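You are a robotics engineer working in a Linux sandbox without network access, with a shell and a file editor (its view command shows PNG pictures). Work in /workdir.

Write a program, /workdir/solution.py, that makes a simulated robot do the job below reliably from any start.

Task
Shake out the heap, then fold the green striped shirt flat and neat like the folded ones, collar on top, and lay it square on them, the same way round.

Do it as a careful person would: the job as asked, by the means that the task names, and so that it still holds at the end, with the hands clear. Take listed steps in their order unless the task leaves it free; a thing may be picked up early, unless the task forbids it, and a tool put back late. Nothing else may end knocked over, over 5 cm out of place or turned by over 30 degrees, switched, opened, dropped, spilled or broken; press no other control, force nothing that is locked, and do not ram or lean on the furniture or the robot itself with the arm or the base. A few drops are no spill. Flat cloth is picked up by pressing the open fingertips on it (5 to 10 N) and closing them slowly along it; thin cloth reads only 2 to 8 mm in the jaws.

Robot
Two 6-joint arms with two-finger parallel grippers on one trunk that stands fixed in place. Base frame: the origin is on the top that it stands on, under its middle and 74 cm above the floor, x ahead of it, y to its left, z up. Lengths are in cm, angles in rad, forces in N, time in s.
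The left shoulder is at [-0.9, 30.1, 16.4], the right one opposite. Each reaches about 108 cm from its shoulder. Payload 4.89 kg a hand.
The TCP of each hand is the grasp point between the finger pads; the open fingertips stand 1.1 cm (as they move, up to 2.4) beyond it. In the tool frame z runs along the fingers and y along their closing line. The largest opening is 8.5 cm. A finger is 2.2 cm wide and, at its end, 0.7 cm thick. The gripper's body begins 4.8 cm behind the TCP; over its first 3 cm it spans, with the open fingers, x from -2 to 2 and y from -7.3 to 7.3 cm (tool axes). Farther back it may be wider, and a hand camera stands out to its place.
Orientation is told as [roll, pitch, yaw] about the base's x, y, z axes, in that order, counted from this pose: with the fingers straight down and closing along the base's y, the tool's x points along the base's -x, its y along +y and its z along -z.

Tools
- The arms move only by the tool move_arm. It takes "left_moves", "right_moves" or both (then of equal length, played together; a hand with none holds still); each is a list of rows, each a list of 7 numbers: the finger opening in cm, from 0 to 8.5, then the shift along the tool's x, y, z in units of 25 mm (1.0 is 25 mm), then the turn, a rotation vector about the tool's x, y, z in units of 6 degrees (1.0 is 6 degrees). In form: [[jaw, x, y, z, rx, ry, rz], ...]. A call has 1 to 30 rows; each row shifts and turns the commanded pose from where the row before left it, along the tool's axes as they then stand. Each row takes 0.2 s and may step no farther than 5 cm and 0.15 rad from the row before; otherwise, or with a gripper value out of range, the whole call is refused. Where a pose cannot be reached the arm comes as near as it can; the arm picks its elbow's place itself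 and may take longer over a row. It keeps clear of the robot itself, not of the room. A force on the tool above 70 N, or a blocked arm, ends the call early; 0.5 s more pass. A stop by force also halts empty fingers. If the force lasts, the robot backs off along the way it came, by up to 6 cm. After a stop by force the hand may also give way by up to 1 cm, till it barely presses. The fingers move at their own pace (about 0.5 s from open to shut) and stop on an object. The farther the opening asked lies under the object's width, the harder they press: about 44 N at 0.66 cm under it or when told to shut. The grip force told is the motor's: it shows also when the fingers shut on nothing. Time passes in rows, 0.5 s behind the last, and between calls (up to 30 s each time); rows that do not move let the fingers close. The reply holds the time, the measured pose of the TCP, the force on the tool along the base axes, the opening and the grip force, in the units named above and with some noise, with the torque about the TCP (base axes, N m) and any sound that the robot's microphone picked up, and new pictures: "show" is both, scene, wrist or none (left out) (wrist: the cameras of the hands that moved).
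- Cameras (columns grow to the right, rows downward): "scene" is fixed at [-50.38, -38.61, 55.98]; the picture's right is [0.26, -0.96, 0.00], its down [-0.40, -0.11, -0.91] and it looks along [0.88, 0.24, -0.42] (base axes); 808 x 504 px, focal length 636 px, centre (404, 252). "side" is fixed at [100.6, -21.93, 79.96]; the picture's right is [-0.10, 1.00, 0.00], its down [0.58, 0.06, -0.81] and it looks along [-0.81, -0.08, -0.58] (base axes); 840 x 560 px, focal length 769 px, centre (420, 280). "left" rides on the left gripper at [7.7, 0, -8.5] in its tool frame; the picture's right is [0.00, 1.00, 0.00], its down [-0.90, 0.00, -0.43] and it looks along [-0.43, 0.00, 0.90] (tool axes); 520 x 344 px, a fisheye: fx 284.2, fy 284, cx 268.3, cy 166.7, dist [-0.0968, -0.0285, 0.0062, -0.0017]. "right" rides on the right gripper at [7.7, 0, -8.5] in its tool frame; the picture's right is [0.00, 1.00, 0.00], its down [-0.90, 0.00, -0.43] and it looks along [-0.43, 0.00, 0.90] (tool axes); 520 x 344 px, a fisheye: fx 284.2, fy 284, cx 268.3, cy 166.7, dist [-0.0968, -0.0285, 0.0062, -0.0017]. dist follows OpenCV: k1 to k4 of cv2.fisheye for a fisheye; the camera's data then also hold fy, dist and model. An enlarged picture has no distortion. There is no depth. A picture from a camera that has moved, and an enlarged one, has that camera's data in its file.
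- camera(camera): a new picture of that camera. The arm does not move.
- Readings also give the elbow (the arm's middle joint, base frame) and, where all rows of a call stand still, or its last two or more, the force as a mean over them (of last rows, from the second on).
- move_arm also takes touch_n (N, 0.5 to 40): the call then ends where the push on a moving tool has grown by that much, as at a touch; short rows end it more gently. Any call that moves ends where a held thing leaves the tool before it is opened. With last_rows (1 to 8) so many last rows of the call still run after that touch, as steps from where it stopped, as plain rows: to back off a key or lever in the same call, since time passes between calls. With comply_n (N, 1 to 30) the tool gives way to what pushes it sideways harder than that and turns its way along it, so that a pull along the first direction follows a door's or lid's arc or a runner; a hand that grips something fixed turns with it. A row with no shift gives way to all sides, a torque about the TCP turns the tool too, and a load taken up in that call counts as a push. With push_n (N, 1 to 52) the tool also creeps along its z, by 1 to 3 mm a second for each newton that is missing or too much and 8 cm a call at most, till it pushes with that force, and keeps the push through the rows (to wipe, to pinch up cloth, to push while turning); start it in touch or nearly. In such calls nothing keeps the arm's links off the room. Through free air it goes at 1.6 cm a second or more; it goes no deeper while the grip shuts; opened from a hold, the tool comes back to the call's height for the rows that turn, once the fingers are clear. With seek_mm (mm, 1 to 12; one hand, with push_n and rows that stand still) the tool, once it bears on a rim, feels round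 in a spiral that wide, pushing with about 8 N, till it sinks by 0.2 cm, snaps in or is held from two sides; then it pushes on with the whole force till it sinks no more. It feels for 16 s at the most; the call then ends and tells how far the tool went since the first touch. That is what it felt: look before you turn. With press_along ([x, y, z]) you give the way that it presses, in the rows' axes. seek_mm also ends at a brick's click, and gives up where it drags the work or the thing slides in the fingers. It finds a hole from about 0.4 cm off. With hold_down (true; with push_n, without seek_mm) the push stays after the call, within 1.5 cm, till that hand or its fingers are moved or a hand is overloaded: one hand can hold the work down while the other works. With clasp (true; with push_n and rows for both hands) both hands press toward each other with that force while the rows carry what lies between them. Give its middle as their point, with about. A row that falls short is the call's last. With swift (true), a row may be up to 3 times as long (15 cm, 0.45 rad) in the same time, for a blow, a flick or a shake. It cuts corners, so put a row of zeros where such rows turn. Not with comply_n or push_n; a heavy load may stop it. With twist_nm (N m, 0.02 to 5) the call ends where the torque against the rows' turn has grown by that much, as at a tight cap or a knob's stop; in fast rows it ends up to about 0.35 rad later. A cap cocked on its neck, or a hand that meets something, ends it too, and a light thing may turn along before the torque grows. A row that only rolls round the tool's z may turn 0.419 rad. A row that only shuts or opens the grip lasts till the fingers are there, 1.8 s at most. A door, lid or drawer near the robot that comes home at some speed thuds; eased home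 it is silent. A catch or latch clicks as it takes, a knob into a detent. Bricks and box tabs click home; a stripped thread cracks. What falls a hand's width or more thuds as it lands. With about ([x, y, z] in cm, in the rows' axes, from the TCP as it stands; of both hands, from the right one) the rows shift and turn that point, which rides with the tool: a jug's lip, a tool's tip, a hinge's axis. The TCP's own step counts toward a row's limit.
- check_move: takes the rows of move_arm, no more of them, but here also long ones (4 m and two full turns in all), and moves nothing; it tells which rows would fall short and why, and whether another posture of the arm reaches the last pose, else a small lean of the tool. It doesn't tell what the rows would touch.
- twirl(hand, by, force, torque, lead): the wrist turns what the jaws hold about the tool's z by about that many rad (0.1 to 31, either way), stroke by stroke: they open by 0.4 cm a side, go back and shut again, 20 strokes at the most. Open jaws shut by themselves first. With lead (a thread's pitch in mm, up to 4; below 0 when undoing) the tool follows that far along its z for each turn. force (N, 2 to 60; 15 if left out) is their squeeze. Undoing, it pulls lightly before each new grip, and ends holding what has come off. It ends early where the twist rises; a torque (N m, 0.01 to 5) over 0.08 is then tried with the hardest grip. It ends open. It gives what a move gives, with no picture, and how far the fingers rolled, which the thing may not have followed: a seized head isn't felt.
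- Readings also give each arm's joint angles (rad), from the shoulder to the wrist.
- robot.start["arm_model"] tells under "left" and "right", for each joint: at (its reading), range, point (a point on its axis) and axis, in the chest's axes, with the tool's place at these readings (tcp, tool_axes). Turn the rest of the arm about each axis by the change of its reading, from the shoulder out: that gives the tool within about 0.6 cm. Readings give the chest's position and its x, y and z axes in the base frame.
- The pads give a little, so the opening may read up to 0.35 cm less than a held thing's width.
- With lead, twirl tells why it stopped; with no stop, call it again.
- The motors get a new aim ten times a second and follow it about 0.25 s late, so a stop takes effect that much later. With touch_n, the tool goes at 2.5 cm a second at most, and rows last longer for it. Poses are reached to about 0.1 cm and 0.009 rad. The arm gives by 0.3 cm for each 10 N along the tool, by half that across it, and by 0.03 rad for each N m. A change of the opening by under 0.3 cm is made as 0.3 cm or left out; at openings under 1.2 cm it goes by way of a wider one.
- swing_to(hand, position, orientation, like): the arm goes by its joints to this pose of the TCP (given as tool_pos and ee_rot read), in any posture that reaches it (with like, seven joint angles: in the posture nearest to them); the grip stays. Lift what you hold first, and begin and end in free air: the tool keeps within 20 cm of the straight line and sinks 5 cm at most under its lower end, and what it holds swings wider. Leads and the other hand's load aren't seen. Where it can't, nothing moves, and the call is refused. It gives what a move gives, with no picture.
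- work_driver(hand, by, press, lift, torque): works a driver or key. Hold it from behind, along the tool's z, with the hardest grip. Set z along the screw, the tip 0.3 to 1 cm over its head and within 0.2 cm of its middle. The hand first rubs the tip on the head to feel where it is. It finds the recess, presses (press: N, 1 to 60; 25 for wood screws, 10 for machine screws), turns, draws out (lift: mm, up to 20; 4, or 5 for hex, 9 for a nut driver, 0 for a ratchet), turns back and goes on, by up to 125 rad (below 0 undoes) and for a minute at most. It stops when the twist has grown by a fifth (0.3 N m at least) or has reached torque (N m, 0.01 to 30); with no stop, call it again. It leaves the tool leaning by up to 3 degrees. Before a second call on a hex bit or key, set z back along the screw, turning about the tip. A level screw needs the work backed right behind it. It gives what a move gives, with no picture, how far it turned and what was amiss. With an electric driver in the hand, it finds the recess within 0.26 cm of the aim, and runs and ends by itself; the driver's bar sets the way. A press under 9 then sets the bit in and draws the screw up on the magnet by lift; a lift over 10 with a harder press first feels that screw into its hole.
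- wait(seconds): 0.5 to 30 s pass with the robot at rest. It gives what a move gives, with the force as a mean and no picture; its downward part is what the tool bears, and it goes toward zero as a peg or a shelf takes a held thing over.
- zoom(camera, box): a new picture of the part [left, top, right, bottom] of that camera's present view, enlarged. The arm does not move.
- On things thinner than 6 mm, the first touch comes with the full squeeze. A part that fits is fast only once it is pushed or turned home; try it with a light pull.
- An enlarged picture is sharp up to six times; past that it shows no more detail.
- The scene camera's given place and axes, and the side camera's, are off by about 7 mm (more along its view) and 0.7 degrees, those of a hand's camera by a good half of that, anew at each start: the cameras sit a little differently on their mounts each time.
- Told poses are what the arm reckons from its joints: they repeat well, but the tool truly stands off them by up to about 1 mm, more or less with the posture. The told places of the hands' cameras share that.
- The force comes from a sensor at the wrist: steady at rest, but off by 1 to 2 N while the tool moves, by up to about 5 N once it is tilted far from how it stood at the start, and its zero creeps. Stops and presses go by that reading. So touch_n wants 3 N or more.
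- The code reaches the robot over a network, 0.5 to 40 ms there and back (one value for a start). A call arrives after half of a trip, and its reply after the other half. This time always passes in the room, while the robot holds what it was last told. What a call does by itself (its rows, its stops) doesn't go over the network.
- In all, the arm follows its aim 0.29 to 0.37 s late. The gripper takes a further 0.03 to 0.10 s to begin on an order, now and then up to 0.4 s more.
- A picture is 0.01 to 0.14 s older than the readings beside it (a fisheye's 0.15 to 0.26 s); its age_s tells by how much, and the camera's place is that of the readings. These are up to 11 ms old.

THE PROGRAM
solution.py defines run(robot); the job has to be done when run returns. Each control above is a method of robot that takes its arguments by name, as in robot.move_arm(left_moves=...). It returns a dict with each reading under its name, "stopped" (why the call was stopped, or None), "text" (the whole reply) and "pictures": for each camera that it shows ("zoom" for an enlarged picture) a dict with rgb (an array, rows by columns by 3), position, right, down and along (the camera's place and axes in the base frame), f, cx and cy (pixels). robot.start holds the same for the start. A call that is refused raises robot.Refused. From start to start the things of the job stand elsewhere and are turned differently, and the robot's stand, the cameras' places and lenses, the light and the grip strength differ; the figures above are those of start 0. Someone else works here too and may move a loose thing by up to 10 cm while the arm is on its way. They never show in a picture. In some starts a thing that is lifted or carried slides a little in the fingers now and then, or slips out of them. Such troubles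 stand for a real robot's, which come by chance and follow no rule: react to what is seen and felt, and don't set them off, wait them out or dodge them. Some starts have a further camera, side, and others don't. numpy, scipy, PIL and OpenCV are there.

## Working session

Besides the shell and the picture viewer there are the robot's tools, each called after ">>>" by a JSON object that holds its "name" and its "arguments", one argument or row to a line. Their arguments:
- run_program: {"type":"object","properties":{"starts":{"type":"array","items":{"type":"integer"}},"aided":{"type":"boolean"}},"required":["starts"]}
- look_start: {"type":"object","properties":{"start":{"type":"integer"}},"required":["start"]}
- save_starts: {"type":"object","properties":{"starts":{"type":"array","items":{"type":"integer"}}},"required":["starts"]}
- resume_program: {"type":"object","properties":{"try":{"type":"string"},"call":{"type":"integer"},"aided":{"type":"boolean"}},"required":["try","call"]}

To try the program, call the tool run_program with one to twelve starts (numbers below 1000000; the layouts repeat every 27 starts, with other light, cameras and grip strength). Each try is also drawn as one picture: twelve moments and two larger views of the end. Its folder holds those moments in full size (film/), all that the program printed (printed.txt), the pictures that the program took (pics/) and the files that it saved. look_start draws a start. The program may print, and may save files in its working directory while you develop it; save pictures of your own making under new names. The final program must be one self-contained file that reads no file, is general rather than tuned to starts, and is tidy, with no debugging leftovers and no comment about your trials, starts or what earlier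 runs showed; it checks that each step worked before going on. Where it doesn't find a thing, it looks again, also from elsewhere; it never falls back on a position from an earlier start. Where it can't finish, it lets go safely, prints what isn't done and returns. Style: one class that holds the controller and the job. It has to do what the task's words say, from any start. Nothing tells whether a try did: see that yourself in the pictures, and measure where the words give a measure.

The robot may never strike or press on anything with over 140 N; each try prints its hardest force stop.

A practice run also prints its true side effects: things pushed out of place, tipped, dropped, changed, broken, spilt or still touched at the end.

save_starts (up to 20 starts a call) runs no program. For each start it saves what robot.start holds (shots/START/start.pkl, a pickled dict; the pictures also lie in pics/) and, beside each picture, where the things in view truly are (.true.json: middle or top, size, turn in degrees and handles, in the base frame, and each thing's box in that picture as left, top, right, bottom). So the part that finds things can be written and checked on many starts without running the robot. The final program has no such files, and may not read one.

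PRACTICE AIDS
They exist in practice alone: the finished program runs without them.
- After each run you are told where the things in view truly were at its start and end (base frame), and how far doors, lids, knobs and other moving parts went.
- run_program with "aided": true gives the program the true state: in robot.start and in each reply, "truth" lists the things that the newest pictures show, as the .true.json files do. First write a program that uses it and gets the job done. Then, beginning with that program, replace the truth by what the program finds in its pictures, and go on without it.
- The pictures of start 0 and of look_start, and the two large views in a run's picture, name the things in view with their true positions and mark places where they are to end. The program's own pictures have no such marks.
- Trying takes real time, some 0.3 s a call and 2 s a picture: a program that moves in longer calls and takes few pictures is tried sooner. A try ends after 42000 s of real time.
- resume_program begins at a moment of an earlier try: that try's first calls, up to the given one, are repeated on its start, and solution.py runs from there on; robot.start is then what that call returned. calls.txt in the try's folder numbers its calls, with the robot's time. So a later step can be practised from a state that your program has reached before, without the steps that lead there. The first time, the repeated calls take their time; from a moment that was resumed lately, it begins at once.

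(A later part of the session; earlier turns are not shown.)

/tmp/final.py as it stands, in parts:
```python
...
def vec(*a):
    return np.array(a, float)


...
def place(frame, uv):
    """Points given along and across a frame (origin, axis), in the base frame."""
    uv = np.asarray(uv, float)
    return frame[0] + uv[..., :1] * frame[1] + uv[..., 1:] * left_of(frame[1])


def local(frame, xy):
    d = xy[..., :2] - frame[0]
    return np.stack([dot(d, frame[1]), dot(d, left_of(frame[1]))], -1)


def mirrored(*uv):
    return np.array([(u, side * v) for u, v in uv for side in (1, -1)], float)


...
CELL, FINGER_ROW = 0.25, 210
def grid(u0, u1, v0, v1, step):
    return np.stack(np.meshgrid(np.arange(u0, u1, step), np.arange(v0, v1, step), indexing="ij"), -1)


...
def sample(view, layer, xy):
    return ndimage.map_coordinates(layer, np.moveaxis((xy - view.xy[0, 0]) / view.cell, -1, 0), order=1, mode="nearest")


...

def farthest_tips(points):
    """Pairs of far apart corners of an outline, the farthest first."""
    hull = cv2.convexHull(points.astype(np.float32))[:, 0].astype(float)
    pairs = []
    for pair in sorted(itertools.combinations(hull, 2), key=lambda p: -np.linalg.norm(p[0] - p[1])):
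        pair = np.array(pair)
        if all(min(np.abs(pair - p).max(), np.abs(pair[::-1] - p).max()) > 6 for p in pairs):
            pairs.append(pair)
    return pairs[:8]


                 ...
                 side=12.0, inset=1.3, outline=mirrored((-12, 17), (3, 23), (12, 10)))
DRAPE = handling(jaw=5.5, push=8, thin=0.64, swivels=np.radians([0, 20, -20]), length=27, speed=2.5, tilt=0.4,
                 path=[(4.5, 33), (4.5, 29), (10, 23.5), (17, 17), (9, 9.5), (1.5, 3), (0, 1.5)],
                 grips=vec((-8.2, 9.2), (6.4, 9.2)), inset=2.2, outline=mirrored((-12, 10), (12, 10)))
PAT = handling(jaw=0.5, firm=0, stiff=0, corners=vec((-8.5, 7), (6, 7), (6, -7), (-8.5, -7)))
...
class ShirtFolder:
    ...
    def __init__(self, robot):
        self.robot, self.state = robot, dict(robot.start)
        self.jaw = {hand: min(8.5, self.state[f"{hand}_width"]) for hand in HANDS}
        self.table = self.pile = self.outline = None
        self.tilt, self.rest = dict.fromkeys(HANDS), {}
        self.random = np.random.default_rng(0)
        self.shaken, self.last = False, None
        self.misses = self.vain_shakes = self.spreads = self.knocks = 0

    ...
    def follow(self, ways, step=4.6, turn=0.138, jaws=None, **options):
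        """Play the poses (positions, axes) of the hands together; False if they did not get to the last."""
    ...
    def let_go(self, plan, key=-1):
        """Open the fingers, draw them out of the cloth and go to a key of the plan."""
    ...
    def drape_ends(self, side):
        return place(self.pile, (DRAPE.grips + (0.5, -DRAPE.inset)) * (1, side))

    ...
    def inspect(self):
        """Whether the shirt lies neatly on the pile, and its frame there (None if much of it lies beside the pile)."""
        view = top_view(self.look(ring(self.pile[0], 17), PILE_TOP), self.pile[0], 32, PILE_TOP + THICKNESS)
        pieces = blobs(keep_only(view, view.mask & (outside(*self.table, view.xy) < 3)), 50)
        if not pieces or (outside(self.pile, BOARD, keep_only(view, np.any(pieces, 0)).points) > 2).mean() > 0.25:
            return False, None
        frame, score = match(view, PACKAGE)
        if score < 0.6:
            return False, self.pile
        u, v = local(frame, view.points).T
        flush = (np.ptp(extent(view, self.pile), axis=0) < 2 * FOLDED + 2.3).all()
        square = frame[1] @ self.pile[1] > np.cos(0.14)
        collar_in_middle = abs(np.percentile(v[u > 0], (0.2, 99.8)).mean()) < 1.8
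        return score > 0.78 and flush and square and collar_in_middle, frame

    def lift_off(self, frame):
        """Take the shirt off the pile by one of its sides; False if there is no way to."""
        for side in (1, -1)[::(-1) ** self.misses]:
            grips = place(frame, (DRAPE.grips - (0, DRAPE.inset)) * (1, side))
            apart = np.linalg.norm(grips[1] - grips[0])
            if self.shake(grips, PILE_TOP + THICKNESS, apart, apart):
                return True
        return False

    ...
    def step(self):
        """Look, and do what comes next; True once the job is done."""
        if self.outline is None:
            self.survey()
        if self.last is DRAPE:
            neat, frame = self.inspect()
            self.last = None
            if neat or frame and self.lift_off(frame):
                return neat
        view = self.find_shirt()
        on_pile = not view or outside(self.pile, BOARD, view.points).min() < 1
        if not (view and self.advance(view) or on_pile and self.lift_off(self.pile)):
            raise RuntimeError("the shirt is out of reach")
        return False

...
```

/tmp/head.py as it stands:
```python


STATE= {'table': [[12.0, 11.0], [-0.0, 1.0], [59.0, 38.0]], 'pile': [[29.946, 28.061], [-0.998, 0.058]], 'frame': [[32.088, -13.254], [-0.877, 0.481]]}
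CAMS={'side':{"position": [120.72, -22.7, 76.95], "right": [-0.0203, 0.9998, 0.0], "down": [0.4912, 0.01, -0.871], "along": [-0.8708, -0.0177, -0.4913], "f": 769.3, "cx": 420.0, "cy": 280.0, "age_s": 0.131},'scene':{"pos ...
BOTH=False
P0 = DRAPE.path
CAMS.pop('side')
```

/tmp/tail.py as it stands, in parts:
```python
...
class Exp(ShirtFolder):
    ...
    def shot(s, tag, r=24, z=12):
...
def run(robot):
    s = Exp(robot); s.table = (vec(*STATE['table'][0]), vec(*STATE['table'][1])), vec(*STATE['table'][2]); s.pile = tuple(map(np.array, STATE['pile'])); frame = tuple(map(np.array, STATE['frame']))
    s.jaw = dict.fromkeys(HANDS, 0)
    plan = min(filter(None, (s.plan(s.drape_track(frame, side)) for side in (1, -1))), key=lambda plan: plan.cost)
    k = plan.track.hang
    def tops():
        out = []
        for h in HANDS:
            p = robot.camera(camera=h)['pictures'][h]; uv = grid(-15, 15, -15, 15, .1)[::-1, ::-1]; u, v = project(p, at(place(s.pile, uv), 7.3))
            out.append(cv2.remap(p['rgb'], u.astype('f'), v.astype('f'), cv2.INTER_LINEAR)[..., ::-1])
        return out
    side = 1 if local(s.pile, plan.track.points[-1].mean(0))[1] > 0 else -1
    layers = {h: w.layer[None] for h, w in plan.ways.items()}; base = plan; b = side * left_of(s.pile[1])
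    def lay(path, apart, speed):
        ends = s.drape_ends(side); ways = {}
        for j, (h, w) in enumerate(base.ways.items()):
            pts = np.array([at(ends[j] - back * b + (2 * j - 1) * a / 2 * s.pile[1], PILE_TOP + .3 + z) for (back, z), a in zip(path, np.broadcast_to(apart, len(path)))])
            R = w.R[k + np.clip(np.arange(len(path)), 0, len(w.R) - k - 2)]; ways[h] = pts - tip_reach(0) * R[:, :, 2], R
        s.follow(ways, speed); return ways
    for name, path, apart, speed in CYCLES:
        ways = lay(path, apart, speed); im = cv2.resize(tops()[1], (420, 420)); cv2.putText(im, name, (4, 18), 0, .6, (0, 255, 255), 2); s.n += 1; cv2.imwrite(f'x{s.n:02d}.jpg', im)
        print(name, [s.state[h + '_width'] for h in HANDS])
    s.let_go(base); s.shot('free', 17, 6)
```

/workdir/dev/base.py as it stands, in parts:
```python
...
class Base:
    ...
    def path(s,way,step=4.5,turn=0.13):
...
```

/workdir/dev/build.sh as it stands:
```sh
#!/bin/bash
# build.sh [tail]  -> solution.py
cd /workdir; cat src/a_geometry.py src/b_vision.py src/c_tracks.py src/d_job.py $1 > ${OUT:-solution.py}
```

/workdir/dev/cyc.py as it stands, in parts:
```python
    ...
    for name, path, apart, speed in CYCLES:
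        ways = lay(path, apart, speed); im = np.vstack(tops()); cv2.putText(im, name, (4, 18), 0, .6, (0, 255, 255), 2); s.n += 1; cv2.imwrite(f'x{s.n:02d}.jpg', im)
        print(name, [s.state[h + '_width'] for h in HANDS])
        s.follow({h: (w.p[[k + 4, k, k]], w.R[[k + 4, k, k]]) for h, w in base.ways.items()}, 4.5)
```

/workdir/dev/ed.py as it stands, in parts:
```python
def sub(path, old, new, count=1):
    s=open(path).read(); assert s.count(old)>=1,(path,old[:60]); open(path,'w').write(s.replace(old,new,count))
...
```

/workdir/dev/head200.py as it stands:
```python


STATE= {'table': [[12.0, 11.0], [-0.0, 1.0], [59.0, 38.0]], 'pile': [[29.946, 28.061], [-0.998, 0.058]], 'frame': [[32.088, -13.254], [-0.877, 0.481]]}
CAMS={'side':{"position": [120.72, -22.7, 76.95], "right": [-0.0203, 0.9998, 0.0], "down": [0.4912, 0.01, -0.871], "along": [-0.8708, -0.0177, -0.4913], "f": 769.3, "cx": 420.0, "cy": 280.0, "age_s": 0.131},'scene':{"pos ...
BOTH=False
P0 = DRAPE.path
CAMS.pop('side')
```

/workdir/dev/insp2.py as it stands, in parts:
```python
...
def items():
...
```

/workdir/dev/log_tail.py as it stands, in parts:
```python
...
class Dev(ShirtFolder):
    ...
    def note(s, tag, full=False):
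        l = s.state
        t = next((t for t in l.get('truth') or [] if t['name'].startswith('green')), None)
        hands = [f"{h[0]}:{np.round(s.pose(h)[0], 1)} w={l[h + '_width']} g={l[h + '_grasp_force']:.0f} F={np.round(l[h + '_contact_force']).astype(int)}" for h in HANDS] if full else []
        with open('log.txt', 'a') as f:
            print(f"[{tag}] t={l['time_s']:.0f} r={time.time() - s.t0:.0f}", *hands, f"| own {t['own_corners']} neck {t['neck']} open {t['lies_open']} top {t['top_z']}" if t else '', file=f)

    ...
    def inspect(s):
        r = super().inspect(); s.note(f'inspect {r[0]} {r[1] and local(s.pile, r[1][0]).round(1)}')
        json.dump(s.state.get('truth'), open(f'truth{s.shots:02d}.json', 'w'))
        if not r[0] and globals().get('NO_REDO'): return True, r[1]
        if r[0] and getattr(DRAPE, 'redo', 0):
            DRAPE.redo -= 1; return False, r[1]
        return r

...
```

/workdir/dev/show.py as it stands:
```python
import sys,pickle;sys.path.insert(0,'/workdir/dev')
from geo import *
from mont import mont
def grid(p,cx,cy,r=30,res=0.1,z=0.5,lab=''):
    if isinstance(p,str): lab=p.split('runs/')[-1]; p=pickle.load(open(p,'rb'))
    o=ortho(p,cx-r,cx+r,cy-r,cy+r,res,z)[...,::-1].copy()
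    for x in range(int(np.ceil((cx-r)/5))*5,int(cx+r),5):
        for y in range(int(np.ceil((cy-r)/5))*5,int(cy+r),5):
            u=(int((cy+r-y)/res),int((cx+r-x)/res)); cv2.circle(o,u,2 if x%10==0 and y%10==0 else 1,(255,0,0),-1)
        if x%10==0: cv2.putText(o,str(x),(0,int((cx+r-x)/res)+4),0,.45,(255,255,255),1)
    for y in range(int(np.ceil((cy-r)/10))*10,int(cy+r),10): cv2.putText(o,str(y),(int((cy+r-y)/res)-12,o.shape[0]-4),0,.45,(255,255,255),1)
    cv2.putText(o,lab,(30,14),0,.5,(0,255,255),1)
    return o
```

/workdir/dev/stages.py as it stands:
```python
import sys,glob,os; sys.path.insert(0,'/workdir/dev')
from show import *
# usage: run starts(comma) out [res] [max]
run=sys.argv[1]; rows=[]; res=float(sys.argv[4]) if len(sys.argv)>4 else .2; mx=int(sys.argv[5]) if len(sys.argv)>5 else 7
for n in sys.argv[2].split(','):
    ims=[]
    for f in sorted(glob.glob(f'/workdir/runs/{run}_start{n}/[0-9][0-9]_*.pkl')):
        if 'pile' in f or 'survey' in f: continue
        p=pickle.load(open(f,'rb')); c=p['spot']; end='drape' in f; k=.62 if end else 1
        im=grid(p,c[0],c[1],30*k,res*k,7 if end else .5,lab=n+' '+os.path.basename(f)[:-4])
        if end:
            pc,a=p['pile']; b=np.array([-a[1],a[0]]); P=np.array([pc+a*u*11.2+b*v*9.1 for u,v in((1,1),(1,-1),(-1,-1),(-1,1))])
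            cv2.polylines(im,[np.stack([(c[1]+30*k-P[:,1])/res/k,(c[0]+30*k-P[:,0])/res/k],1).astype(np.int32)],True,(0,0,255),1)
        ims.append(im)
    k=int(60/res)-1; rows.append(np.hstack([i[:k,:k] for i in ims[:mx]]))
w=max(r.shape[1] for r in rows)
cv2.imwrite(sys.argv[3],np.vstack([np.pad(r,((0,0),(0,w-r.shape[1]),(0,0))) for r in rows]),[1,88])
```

View /tmp/f.jpg

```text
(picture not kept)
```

```bash
cd /workdir; python - <<'E'
s=open('dev/cyc.py').read()
s=s[:s.index("        s.follow({h: (w.p[[k + 4")]+"    s.let_go(base); s.shot('free', 17, 6)\n"
s=s.replace("im = np.vstack(tops())","im = cv2.resize(tops()[1], (420, 420))")
open('dev/one.py','w').write(s)
E
sed -i '/^CYCLES/d; s/BOTH=True/BOTH=False/' /tmp/head.py; echo "CAMS.pop('side')" >> /tmp/head.py; cp /tmp/head.py dev/head200.py
echo "CYCLES=[('slow',P0,0,1.3)]" | cat /tmp/head.py - dev/exp_base.py dev/one.py > /tmp/tail.py; bash dev/build.sh /tmp/tail.py; python -c "import solution"
```

```text
(no output)
```

>>> {"name": "resume_program", "arguments": {
  "try": "026_start200",
  "call": 47,
  "aided": true
}}

```text
start 200: the program ran to its end; ended at 151 s after 6 calls; force stops 0; side effects: none; picture: runs/031_start200/film.png
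truly, at the start (base frame, cm): green striped shirt middle [26.9, -17.9, 3.2], its own corners (two of the hem, then the upper outer ends) [[34.9, -17.4, 0.1], [27.6, -18.2, 0.1], [21.9, -8.1, 0.1], [32.5, -25.6, 0.1]], the middle of its top edge [18.5, -15.8, 0.5], 20% lying open; folded striped shirt middle [29.9, 28.1, 3.9], turned 86.0 degrees
truly, at the end (base frame, cm): green striped shirt middle [30.0, 28.2, 6.4], its own corners (two of the hem, then the upper outer ends) [[20.9, 25.6, 5.5], [20.4, 29.5, 5.4], [26.8, 28.7, 5.7], [29.5, 30.9, 7.2]], the middle of its top edge [19.1, 28.6, 5.1], 27% lying open; folded striped shirt middle [30.0, 28.1, 3.9], turned 86.0 degrees; folded striped shirt middle [30.5, 28.6, 1.8], turned 84.0 degrees; shirt board middle [29.8, 28.6, 2.3], turned 85.0 degrees
slow [0.8, 0.8]
free [([6.3, 8.2], 16.8, 2.6), ([-8.9, 8.0], 16.5, 2.6)] 9.0
```

```bash
cd /workdir; echo "CYCLES=[('taut',P0,1.2,2.5)]" | cat /tmp/head.py - dev/exp_base.py dev/one.py > /tmp/tail.py; bash dev/build.sh /tmp/tail.py
```

```text
(no output)
```

>>> {"name": "resume_program", "arguments": {
  "try": "026_start200",
  "call": 47,
  "aided": true
}}

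```text
start 200: the program ran to its end; ended at 146 s after 5 calls; force stops 0; side effects: none; picture: runs/032_start200/film.png
truly, at the start (base frame, cm): green striped shirt middle [26.9, -17.9, 3.2], its own corners (two of the hem, then the upper outer ends) [[34.9, -17.4, 0.1], [27.6, -18.2, 0.1], [21.9, -8.1, 0.1], [32.5, -25.6, 0.1]], the middle of its top edge [18.5, -15.8, 0.5], 20% lying open; folded striped shirt middle [29.9, 28.1, 3.9], turned 86.0 degrees
truly, at the end (base frame, cm): green striped shirt middle [30.1, 28.4, 6.5], its own corners (two of the hem, then the upper outer ends) [[20.8, 25.7, 5.3], [20.8, 30.2, 5.1], [26.7, 28.4, 5.6], [29.9, 29.7, 7.0]], the middle of its top edge [19.2, 28.7, 5.2], 27% lying open; folded striped shirt middle [29.9, 28.1, 3.9], turned 86.0 degrees; folded striped shirt middle [30.5, 28.6, 1.8], turned 84.0 degrees; shirt board middle [29.8, 28.6, 2.3], turned 85.0 degrees
taut [0.8, 0.8]
free [([6.3, 8.1], 16.8, 2.6), ([-8.9, 8.1], 16.6, 2.6)] 9.2
```

```bash
cd /workdir; echo "CYCLES=[('low',[(4.5, 33), (4.5, 29), (10, 23), (17.5, 14.5), (9, 8), (1.5, 2.8), (0, 1.5)],0,2.5)]" | cat /tmp/head.py - dev/exp_base.py dev/one.py > /tmp/tail.py; bash dev/build.sh /tmp/tail.py
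```

```text
(no output)
```

>>> {"name": "resume_program", "arguments": {
  "try": "026_start200",
  "call": 47,
  "aided": true
}}

```text
start 200: the program ran to its end; ended at 146 s after 5 calls; force stops 0; side effects: none; picture: runs/033_start200/film.png
truly, at the start (base frame, cm): green striped shirt middle [26.9, -17.9, 3.2], its own corners (two of the hem, then the upper outer ends) [[34.9, -17.4, 0.1], [27.6, -18.2, 0.1], [21.9, -8.1, 0.1], [32.5, -25.6, 0.1]], the middle of its top edge [18.5, -15.8, 0.5], 20% lying open; folded striped shirt middle [29.9, 28.1, 3.9], turned 86.0 degrees
truly, at the end (base frame, cm): green striped shirt middle [30.0, 28.1, 6.6], its own corners (two of the hem, then the upper outer ends) [[21.0, 25.8, 5.5], [20.6, 29.4, 5.1], [26.8, 27.9, 5.7], [30.2, 30.4, 7.3]], the middle of its top edge [19.1, 28.4, 5.2], 27% lying open; folded striped shirt middle [29.9, 28.1, 3.9], turned 86.0 degrees; folded striped shirt middle [30.5, 28.6, 1.8], turned 84.0 degrees; shirt board middle [29.8, 28.6, 2.3], turned 85.0 degrees
low [0.8, 0.8]
free [([6.3, 8.1], 16.8, 2.6), ([-8.9, 8.0], 16.5, 2.6)] 10.5
```

```bash
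cd /workdir; bash dev/build.sh; python - <<'E'
import cv2,glob,numpy as np
cv2.imwrite('/tmp/f.jpg',np.hstack([np.vstack([cv2.imread(f) for f in sorted(glob.glob(f'runs/{r}_start200/x*.jpg'))]) for r in ('031','032','033')]),[1,88])
E
```

```text
(no output)
```

View /tmp/f.jpg

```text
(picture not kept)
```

```bash
cd /workdir; cp dev/head200.py /tmp/head.py; echo "CYCLES=[('slow taut',P0,1.2,1.3)]" | cat /tmp/head.py - dev/exp_base.py dev/one.py > /tmp/tail.py; bash dev/build.sh /tmp/tail.py
```

```text
(no output)
```

>>> {"name": "resume_program", "arguments": {
  "try": "026_start200",
  "call": 47,
  "aided": true
}}

```text
start 200: the program ran to its end; ended at 151 s after 6 calls; force stops 0; side effects: none; picture: runs/034_start200/film.png
truly, at the start (base frame, cm): green striped shirt middle [26.9, -17.9, 3.2], its own corners (two of the hem, then the upper outer ends) [[34.9, -17.4, 0.1], [27.6, -18.2, 0.1], [21.9, -8.1, 0.1], [32.5, -25.6, 0.1]], the middle of its top edge [18.5, -15.8, 0.5], 20% lying open; folded striped shirt middle [29.9, 28.1, 3.9], turned 86.0 degrees
truly, at the end (base frame, cm): green striped shirt middle [30.0, 28.0, 6.4], its own corners (two of the hem, then the upper outer ends) [[20.9, 25.8, 5.4], [20.5, 28.1, 5.1], [26.6, 28.4, 5.6], [30.2, 30.4, 7.8]], the middle of its top edge [19.0, 28.5, 5.6], 26% lying open; folded striped shirt middle [29.9, 28.1, 3.9], turned 86.0 degrees; folded striped shirt middle [30.5, 28.6, 1.8], turned 84.0 degrees; shirt board middle [29.8, 28.6, 2.3], turned 85.0 degrees
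slow taut [0.8, 0.8]
free [([6.4, 8.1], 16.8, 2.6), ([-8.9, 8.0], 16.6, 2.6)] 8.9
```

```bash
cd /workdir; echo "CYCLES=[('slow high',[(4.5, 33), (4.5, 29), (10, 24), (16.5, 18.5), (8.5, 11), (1.5, 3.5), (0, 1.5)],0,1.3)]" | cat /tmp/head.py - dev/exp_base.py dev/one.py > /tmp/tail.py; bash dev/build.sh /tmp/tail.py
```

```text
(no output)
```

>>> {"name": "resume_program", "arguments": {
  "try": "026_start200",
  "call": 47,
  "aided": true
}}

```text
start 200: the program ran to its end; ended at 150 s after 6 calls; force stops 0; side effects: none; picture: runs/035_start200/film.png
truly, at the start (base frame, cm): green striped shirt middle [26.9, -17.9, 3.2], its own corners (two of the hem, then the upper outer ends) [[34.9, -17.4, 0.1], [27.6, -18.2, 0.1], [21.9, -8.1, 0.1], [32.5, -25.6, 0.1]], the middle of its top edge [18.5, -15.8, 0.5], 20% lying open; folded striped shirt middle [29.9, 28.1, 3.9], turned 86.0 degrees
truly, at the end (base frame, cm): green striped shirt middle [30.0, 28.2, 6.4], its own corners (two of the hem, then the upper outer ends) [[20.8, 25.4, 5.6], [20.4, 29.8, 5.6], [26.8, 28.1, 5.7], [29.8, 28.2, 7.3]], the middle of its top edge [19.3, 28.8, 5.1], 27% lying open; folded striped shirt middle [29.9, 28.1, 3.9], turned 86.0 degrees; folded striped shirt middle [30.5, 28.6, 1.8], turned 84.0 degrees; shirt board middle [29.8, 28.6, 2.3], turned 85.0 degrees
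slow high [0.8, 0.8]
free [([6.3, 8.2], 16.8, 2.6), ([-8.8, 8.1], 16.5, 2.6)] 9.6
```

```bash
cd /workdir; echo "CYCLES=[('slower',P0,0.6,0.7)]" | cat /tmp/head.py - dev/exp_base.py dev/one.py > /tmp/tail.py; bash dev/build.sh /tmp/tail.py
```

```text
(no output)
```

>>> {"name": "resume_program", "arguments": {
  "try": "026_start200",
  "call": 47,
  "aided": true
}}

```text
start 200: the program ran to its end; ended at 157 s after 7 calls; force stops 0; side effects: none; picture: runs/036_start200/film.png
truly, at the start (base frame, cm): green striped shirt middle [26.9, -17.9, 3.2], its own corners (two of the hem, then the upper outer ends) [[34.9, -17.4, 0.1], [27.6, -18.2, 0.1], [21.9, -8.1, 0.1], [32.5, -25.6, 0.1]], the middle of its top edge [18.5, -15.8, 0.5], 20% lying open; folded striped shirt middle [29.9, 28.1, 3.9], turned 86.0 degrees
truly, at the end (base frame, cm): green striped shirt middle [29.9, 28.2, 6.3], its own corners (two of the hem, then the upper outer ends) [[20.6, 25.6, 5.3], [20.1, 30.7, 5.5], [26.8, 28.7, 5.6], [30.0, 30.5, 7.3]], the middle of its top edge [18.8, 28.4, 5.1], 27% lying open; folded striped shirt middle [30.0, 28.0, 3.9], turned 86.0 degrees; folded striped shirt middle [30.5, 28.6, 1.8], turned 84.0 degrees; shirt board middle [29.8, 28.6, 2.3], turned 85.0 degrees
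slower [0.8, 0.8]
free [([6.3, 8.1], 16.8, 2.6), ([-8.8, 8.0], 16.5, 2.6)] 8.4
```

```bash
cd /workdir; bash dev/build.sh; python - <<'E'
import cv2,glob,numpy as np
cv2.imwrite('/tmp/f.jpg',np.hstack([np.vstack([cv2.imread(f) for f in sorted(glob.glob(f'runs/{r}_start200/x*.jpg'))]) for r in ('034','035','036')]),[1,88])
E
```

```text
(no output)
```

View /tmp/f.jpg

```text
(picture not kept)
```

```bash
cd /workdir; python - <<'E'
exec(open('dev/ed.py').read())
sub(C,"length=27, speed=2.5, tilt=0.4,","length=27, speed=0.7, tilt=0.4,")
sub(C,"grips=vec((-8.2, 9.2), (6.4, 9.2)), inset=2.2, outline=mirrored((-12, 10), (12, 10)))","grips=vec((-8.2, 9.2), (6.4, 9.2)), ends=vec((-8, 7), (7.2, 7)), outline=mirrored((-12, 10), (12, 10)))")
sub(D,"place(self.pile, (DRAPE.grips + (0.5, -DRAPE.inset)) * (1, side))","place(self.pile, DRAPE.ends * (1, side))")
sub(D,"place(frame, (DRAPE.grips - (0, DRAPE.inset)) * (1, side))","place(frame, DRAPE.ends * (1, side))")
sub(B,'''def farthest_tips(points):''','''def creases(view, frame):
    """The area of the edges that run across the stripes of a folded shirt, to the left and right of its number."""
    uv = grid(-9, -0.4, -7.75, 7.8, CELL)
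    light = sample(view, view.light, place(frame, uv))[:, np.abs(uv[0, :, 1]) > 1.9]
    return (np.abs(light[3:] - light[:-3]) > 0.25).sum() * CELL ** 2


def farthest_tips(points):''')
sub(D,"self.misses = self.vain_shakes = self.spreads = self.knocks = 0","self.misses = self.vain_shakes = self.spreads = self.redone = self.knocks = 0")
sub(D,'''        return score > 0.78 and flush and square and collar_in_middle, frame
''','''        smooth = score > 0.85 - 0.03 * self.redone and creases(view, frame) < 2.5 + 1.5 * self.redone
        return smooth and flush and square and collar_in_middle, frame
''')
sub(D,'''            self.last = None
            if neat or frame''','''            self.last, self.redone = None, self.redone + 1
            if neat or frame''')
sub(T,"s.note(f'inspect {r[0]} {r[1] and local(s.pile, r[1][0]).round(1)}')","s.note(f'inspect {r[0]} {r[1] and local(s.pile, r[1][0]).round(1)}')")
E
awk 'length>120{print FILENAME":"FNR": "length}' src/*.py; grep -n "DRAPE.inset" -r src dev/sim.py dev/log_tail.py; bash dev/build.sh; cp solution.py /tmp/final.py
python - <<'E'
import sys; sys.path.insert(0,'/workdir/dev')
from offline import *
class F(S.ShirtFolder):
    def __init__(s,p,pile,table): s.p=p; s.pile=pile; s.table=table; s.redone=0
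    def look(s,*a): return s.p
print([n for n,*a in pickle.load(open('/tmp/items.pkl','rb')) if not F(*a).inspect()[0]])
E
timeout 300 bash dev/mockall.sh 0 2 5 11 18 | cut -c1-220
cat > /tmp/v.py <<'E'


ROUNDS=14
VARIANTS={}
RESUME=([[12.0, 11.0], [-0.0, 1.0], [59.0, 38.0]], [[29.946, 28.061], [-0.998, 0.058]], [30,28]); RESUME_LAST='DRAPE'
E
cat /tmp/v.py dev/log_tail.py > /tmp/tail.py; bash dev/build.sh /tmp/tail.py
```

```text
['018/10/06', '019/2/09', '022/38/06', '022/51/07', '022/51/09', '025/67/08', '026/200']
0 t=158 cpu=23  drag [6. 9.] | half+ [38 41] -180 | flat+ [51 38] 165 | halved+ [47 44] 135 | pack [0.6 0.5] face 1 side 1
2 t=157 cpu=21  drag [15. 12.] | half+ [38  8] -15 | flat+ [35 17] 30 | halved+ [41 11] -45 | pack [0.7 0.5] face 1 side 1
5 t=165 cpu=36  drag [9. 3.] | half+ [ 29 -13] -180 | flat+ [ 29 -24] -90 | halved+ [ 29 -10] 0 | pack [ 0.7 -0.5] face 1 side -1
11 t=143 cpu=20  half+ [32 -4] 180 | flat+ [ 29 -11] 105 | halved+ [ 35 -16] 165 | pack [0.7 0.5] face 1 side 1
18 t=159 cpu=20  drag [ 9. -0.] | half+ [23 -4] 165 | flat+ [ 29 -10] -150 | halved+ [26 -1] -165 | pack [0.7 0.5] face 1 side 1
0: drag 0.0 L [0 0]|shake 9.5 L sw45 [11 -11] R sw-45 [21 21]|spread 1.9 R [0 0] L [0 0]|halve 1.8 R [0 0] L [0 0]|drape 1.2 R [15 0] L [0 0]|patting [-8. 7.] 0.0|patting [6. 7.] 0.0|patting [6. -7.] 0.0|patting [-9. -7.
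2: drag 0.0 R [0 0]|shake 2.7 L [-15 0] R [-15 0]|spread 1.7 L [0 0] R [0 0]|halve 1.1 L [-15 0] R [0 0]|drape 1.7 L [15 0] R [0 0]|patting [-9. 7.] 0.0|patting [6. 7.] 0.0|patting [6. -7.] 0.1|patting [-2. -7.] 0.4|
5: drag 0.0 L [0 0]|shake 2.6 L [15 0] R [0 0]|spread 3.0 R [0 0] L [0 0]|halve 5.3 L [15 0] R [30 0]|drape 9.2 L [15 0] R [0 0]|patting [-8. 7.] 0.0|patting [6. 7.] 0.0|patting [-8. -7.] 0.6|
11: shake 2.5 L [0 0] R [-15 0]|spread 1.5 R [0 0] L [0 0]|halve 3.9 R sw20 [-14 5] L [0 0]|drape 4.6 R [15 0] L [0 0]|patting [-9. 7.] 0.0|patting [6. 7.] 0.1|patting [6. -7.] 0.1|patting [-8. -7.] 0.0|
18: drag 0.1 R [0 0]|shake 1.3 L [15 0] R [0 0]|spread 2.0 R [0 0] L [0 0]|halve 1.5 R [0 0] L [0 0]|drape 9.6 R [30 0] L [0 0]|patting [-5. 7.] 4.3|patting [6. 7.] 0.6|patting [6. -7.] 0.3|patting [-9. -7.] 4.2|
```

>>> {"name": "resume_program", "arguments": {
  "try": "026_start200",
  "call": 61,
  "aided": true
}}

```text
start 200: the program ran to its end; ended at 624 s after 155 calls; force stops 0; side effects: none; picture: runs/037_start200/film.png
truly, at the start (base frame, cm): green striped shirt middle [26.9, -17.9, 3.2], its own corners (two of the hem, then the upper outer ends) [[34.9, -17.4, 0.1], [27.6, -18.2, 0.1], [21.9, -8.1, 0.1], [32.5, -25.6, 0.1]], the middle of its top edge [18.5, -15.8, 0.5], 20% lying open; folded striped shirt middle [29.9, 28.1, 3.9], turned 86.0 degrees
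truly, at the end (base frame, cm): green striped shirt middle [29.5, 28.4, 6.4], its own corners (two of the hem, then the upper outer ends) [[20.1, 26.2, 5.1], [19.8, 30.1, 5.1], [26.1, 28.6, 5.6], [28.4, 31.1, 6.9]], the middle of its top edge [18.2, 27.9, 5.4], 27% lying open; folded striped shirt middle [29.9, 28.1, 3.9], turned 86.0 degrees
The shirt lies folded on the pile.
```

```bash
cd /workdir; bash dev/build.sh; grep -v -E "^\[(push|touch|laid|hang|free|patting)" runs/037_start200/log.txt | sed -E 's/\| own .* open/open/' | cut -c1-190; python dev/stages.py 037 200 /tmp/f.jpg .27 9
```

```text
[tilt left [-4.6 10.6]] t=191 r=325 open 0.28 top 9.7
[look survey] t=191 r=325 open 0.28 top 9.7
[inspect False [ 1.5 -0.2]] t=191 r=325 open 0.28 top 9.7
[shake cost 5.1 left sw0 [15  0]/[15 57] right sw0 [0 0]/[ 30 -26]] t=191 r=328 open 0.28 top 9.7
[shut True] t=212 r=491 l:[36.1 21.2  8.3] w=0.48 g=37 F=[ 0 -1  5] r:[21.1 21.4  8. ] w=0.4 g=11 F=[2 2 7] open 0.26 top 10.1
[look shake] t=236 r=757 open 0.37 top 4.3
[seen halved 0.27/0.51 area 536  u [19.8 45.4]] t=236 r=758 open 0.37 top 4.3
[shake cost 22.9 right sw-45 [21 21]/[ 11 -11] left sw45 [ 11 -11]/[ 31 -11]] t=236 r=794 open 0.37 top 4.3
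[shut True] t=281 r=911 l:[ 14.2 -23.7   2.9] w=0.44 g=37 F=[ 2 -1  6] r:[28.4 -2.3  2.8] w=0.4 g=8 F=[2 1 1] open 0.37 top 4.2
[look shake] t=299 r=1102 open 0.5 top 4.8
[seen halved 0.47/0.55 area 723  u [ 1. 39.]] t=299 r=1103 open 0.5 top 4.8
[shake cost 11.1 left sw0 [0 0]/[ 15 -14] right sw0 [30  0]/[ 30 -26]] t=299 r=1140 open 0.5 top 4.8
[shut True] t=349 r=1291 l:[43.2  9.5  2.9] w=0.4 g=37 F=[2 0 6] r:[11.1  4.1  2.7] w=0.52 g=25 F=[-1  1  8] open 0.5 top 5.0
[look shake] t=369 r=1455 open 0.45 top 5.1
[seen halved 0.41/0.49 area 646  u [ 2.7 39.6]] t=369 r=1456 open 0.45 top 5.1
[spread cost 2.9 left sw0 [-15   0]/[15 14] right sw0 [0 0]/[-15  14]] t=369 r=1459 open 0.45 top 5.1
[shut True] t=384 r=1518 l:[13.4 -8.2  2.8] w=0.32 g=37 F=[-1  1  6] r:[ 37.3 -11.7   2.6] w=0.2 g=37 F=[2 0 6] open 0.45 top 5.0
[look spread] t=401 r=1638 open 0.84 top 3.7
[seen halved 0.70/0.71 area 1217 [[1.9, 15.6], [-19.7, 15.8], [-18.9, 22.9]] u [ 4.1 42. ]] t=401 r=1639 open 0.84 top 3.7
[shake cost 1.3 left sw0 [0 0]/[-15   0] right sw0 [0 0]/[ 30 -13]] t=401 r=1642 open 0.84 top 3.7
[shut True] t=418 r=1726 l:[24.3  7.4  2.7] w=0.64 g=10 F=[ 1 -1  5] r:[ 47.  -28.7   2.7] w=0.56 g=7 F=[-1  2  6] open 0.82 top 3.3
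[look shake] t=436 r=1877 open 0.45 top 4.1
[seen halved 0.33/0.52 area 627  u [ 4.1 44.4]] t=436 r=1878 open 0.45 top 4.1
[shake cost 2.0 left sw0 [-15   0]/[ 0 15] right sw0 [0 0]/[30  0]] t=436 r=1881 open 0.45 top 4.1
[shut True] t=456 r=1975 l:[21.1 12.1  2.9] w=0.52 g=6 F=[ 1 -1  4] r:[ 37.2 -17.1   2.6] w=0.36 g=37 F=[0 0 5] open 0.43 top 4.1
[look shake] t=473 r=2109 open 0.7 top 4.1
[seen halved 0.60/0.65 area 1020 [None, [-14.8, 15.8], [-14.0, 19.8]] u [ 9.8 43.1]] t=473 r=2110 open 0.7 top 4.1
[spread cost 1.6 right sw0 [0 0]/[-15  29] left sw0 [0 0]/[-15   0]] t=473 r=2114 open 0.7 top 4.1
[shut True] t=491 r=2162 l:[43.8 10.2  2.7] w=0.4 g=11 F=[0 1 3] r:[ 44.2 -13.7   2.6] w=0.24 g=9 F=[0 0 3] open 0.68 top 4.1
[look spread] t=508 r=2280 open 0.94 top 2.9
[seen flat 0.90/0.76 area 1378 [[-14.9, 15.5], [-16.0, 15.6], [-22.7, 19.3]] u [ 0.5 42.8]] t=508 r=2281 open 0.94 top 2.9
[halve cost 4.0 left sw0 [0 0]/[-15  14] right sw0 [0 0]/[  0 -30]] t=508 r=2286 open 0.94 top 2.9
[shut True] t=524 r=2326 l:[ 17.4 -13.4   2.7] w=0.48 g=7 F=[2 1 5] r:[40.7 -7.5  2.6] w=0.36 g=9 F=[1 1 4] open 0.89 top 2.9
[look halve] t=538 r=2431 open 0.52 top 3.2
[seen halved 0.45/0.90 area 750 [None, [-16.2, 15.8], [-22.6, 19.9]] u [21.3 43.5]] t=538 r=2432 open 0.52 top 3.2
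[look pile] t=544 r=2438 open 0.52 top 3.2
[pile [29.8 28. ] 176.9] t=544 r=2439 open 0.52 top 3.2
[drape cost 3.6 right sw0 [15  0]/[30 26] left sw0 [0 0]/[15 29]] t=544 r=2439 open 0.52 top 3.2
[shut True] t=558 r=2515 l:[21.9 -8.8  2.8] w=0.72 g=15 F=[ 2 -2 14] r:[ 35.2 -16.3   2.9] w=0.68 g=20 F=[-2  4 19] open 0.46 top 2.9
[look drape] t=624 r=2950 open 0.27 top 8.9
[inspect True [ 1.3 -0.2]] t=624 r=2950 open 0.27 top 8.9
```

View /tmp/f.jpg

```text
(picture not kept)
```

```bash
cd /workdir; bash dev/build.sh; rm -rf src_038; cp -r src src_038; python -c "import solution"; tail -5 solution.py; grep -c "" solution.py
```

```text
        print(f"Not done: the shirt is not {undone}.", *setbacks, sep="\n")


def run(robot):
    ShirtFolder(robot).run()
1241
```

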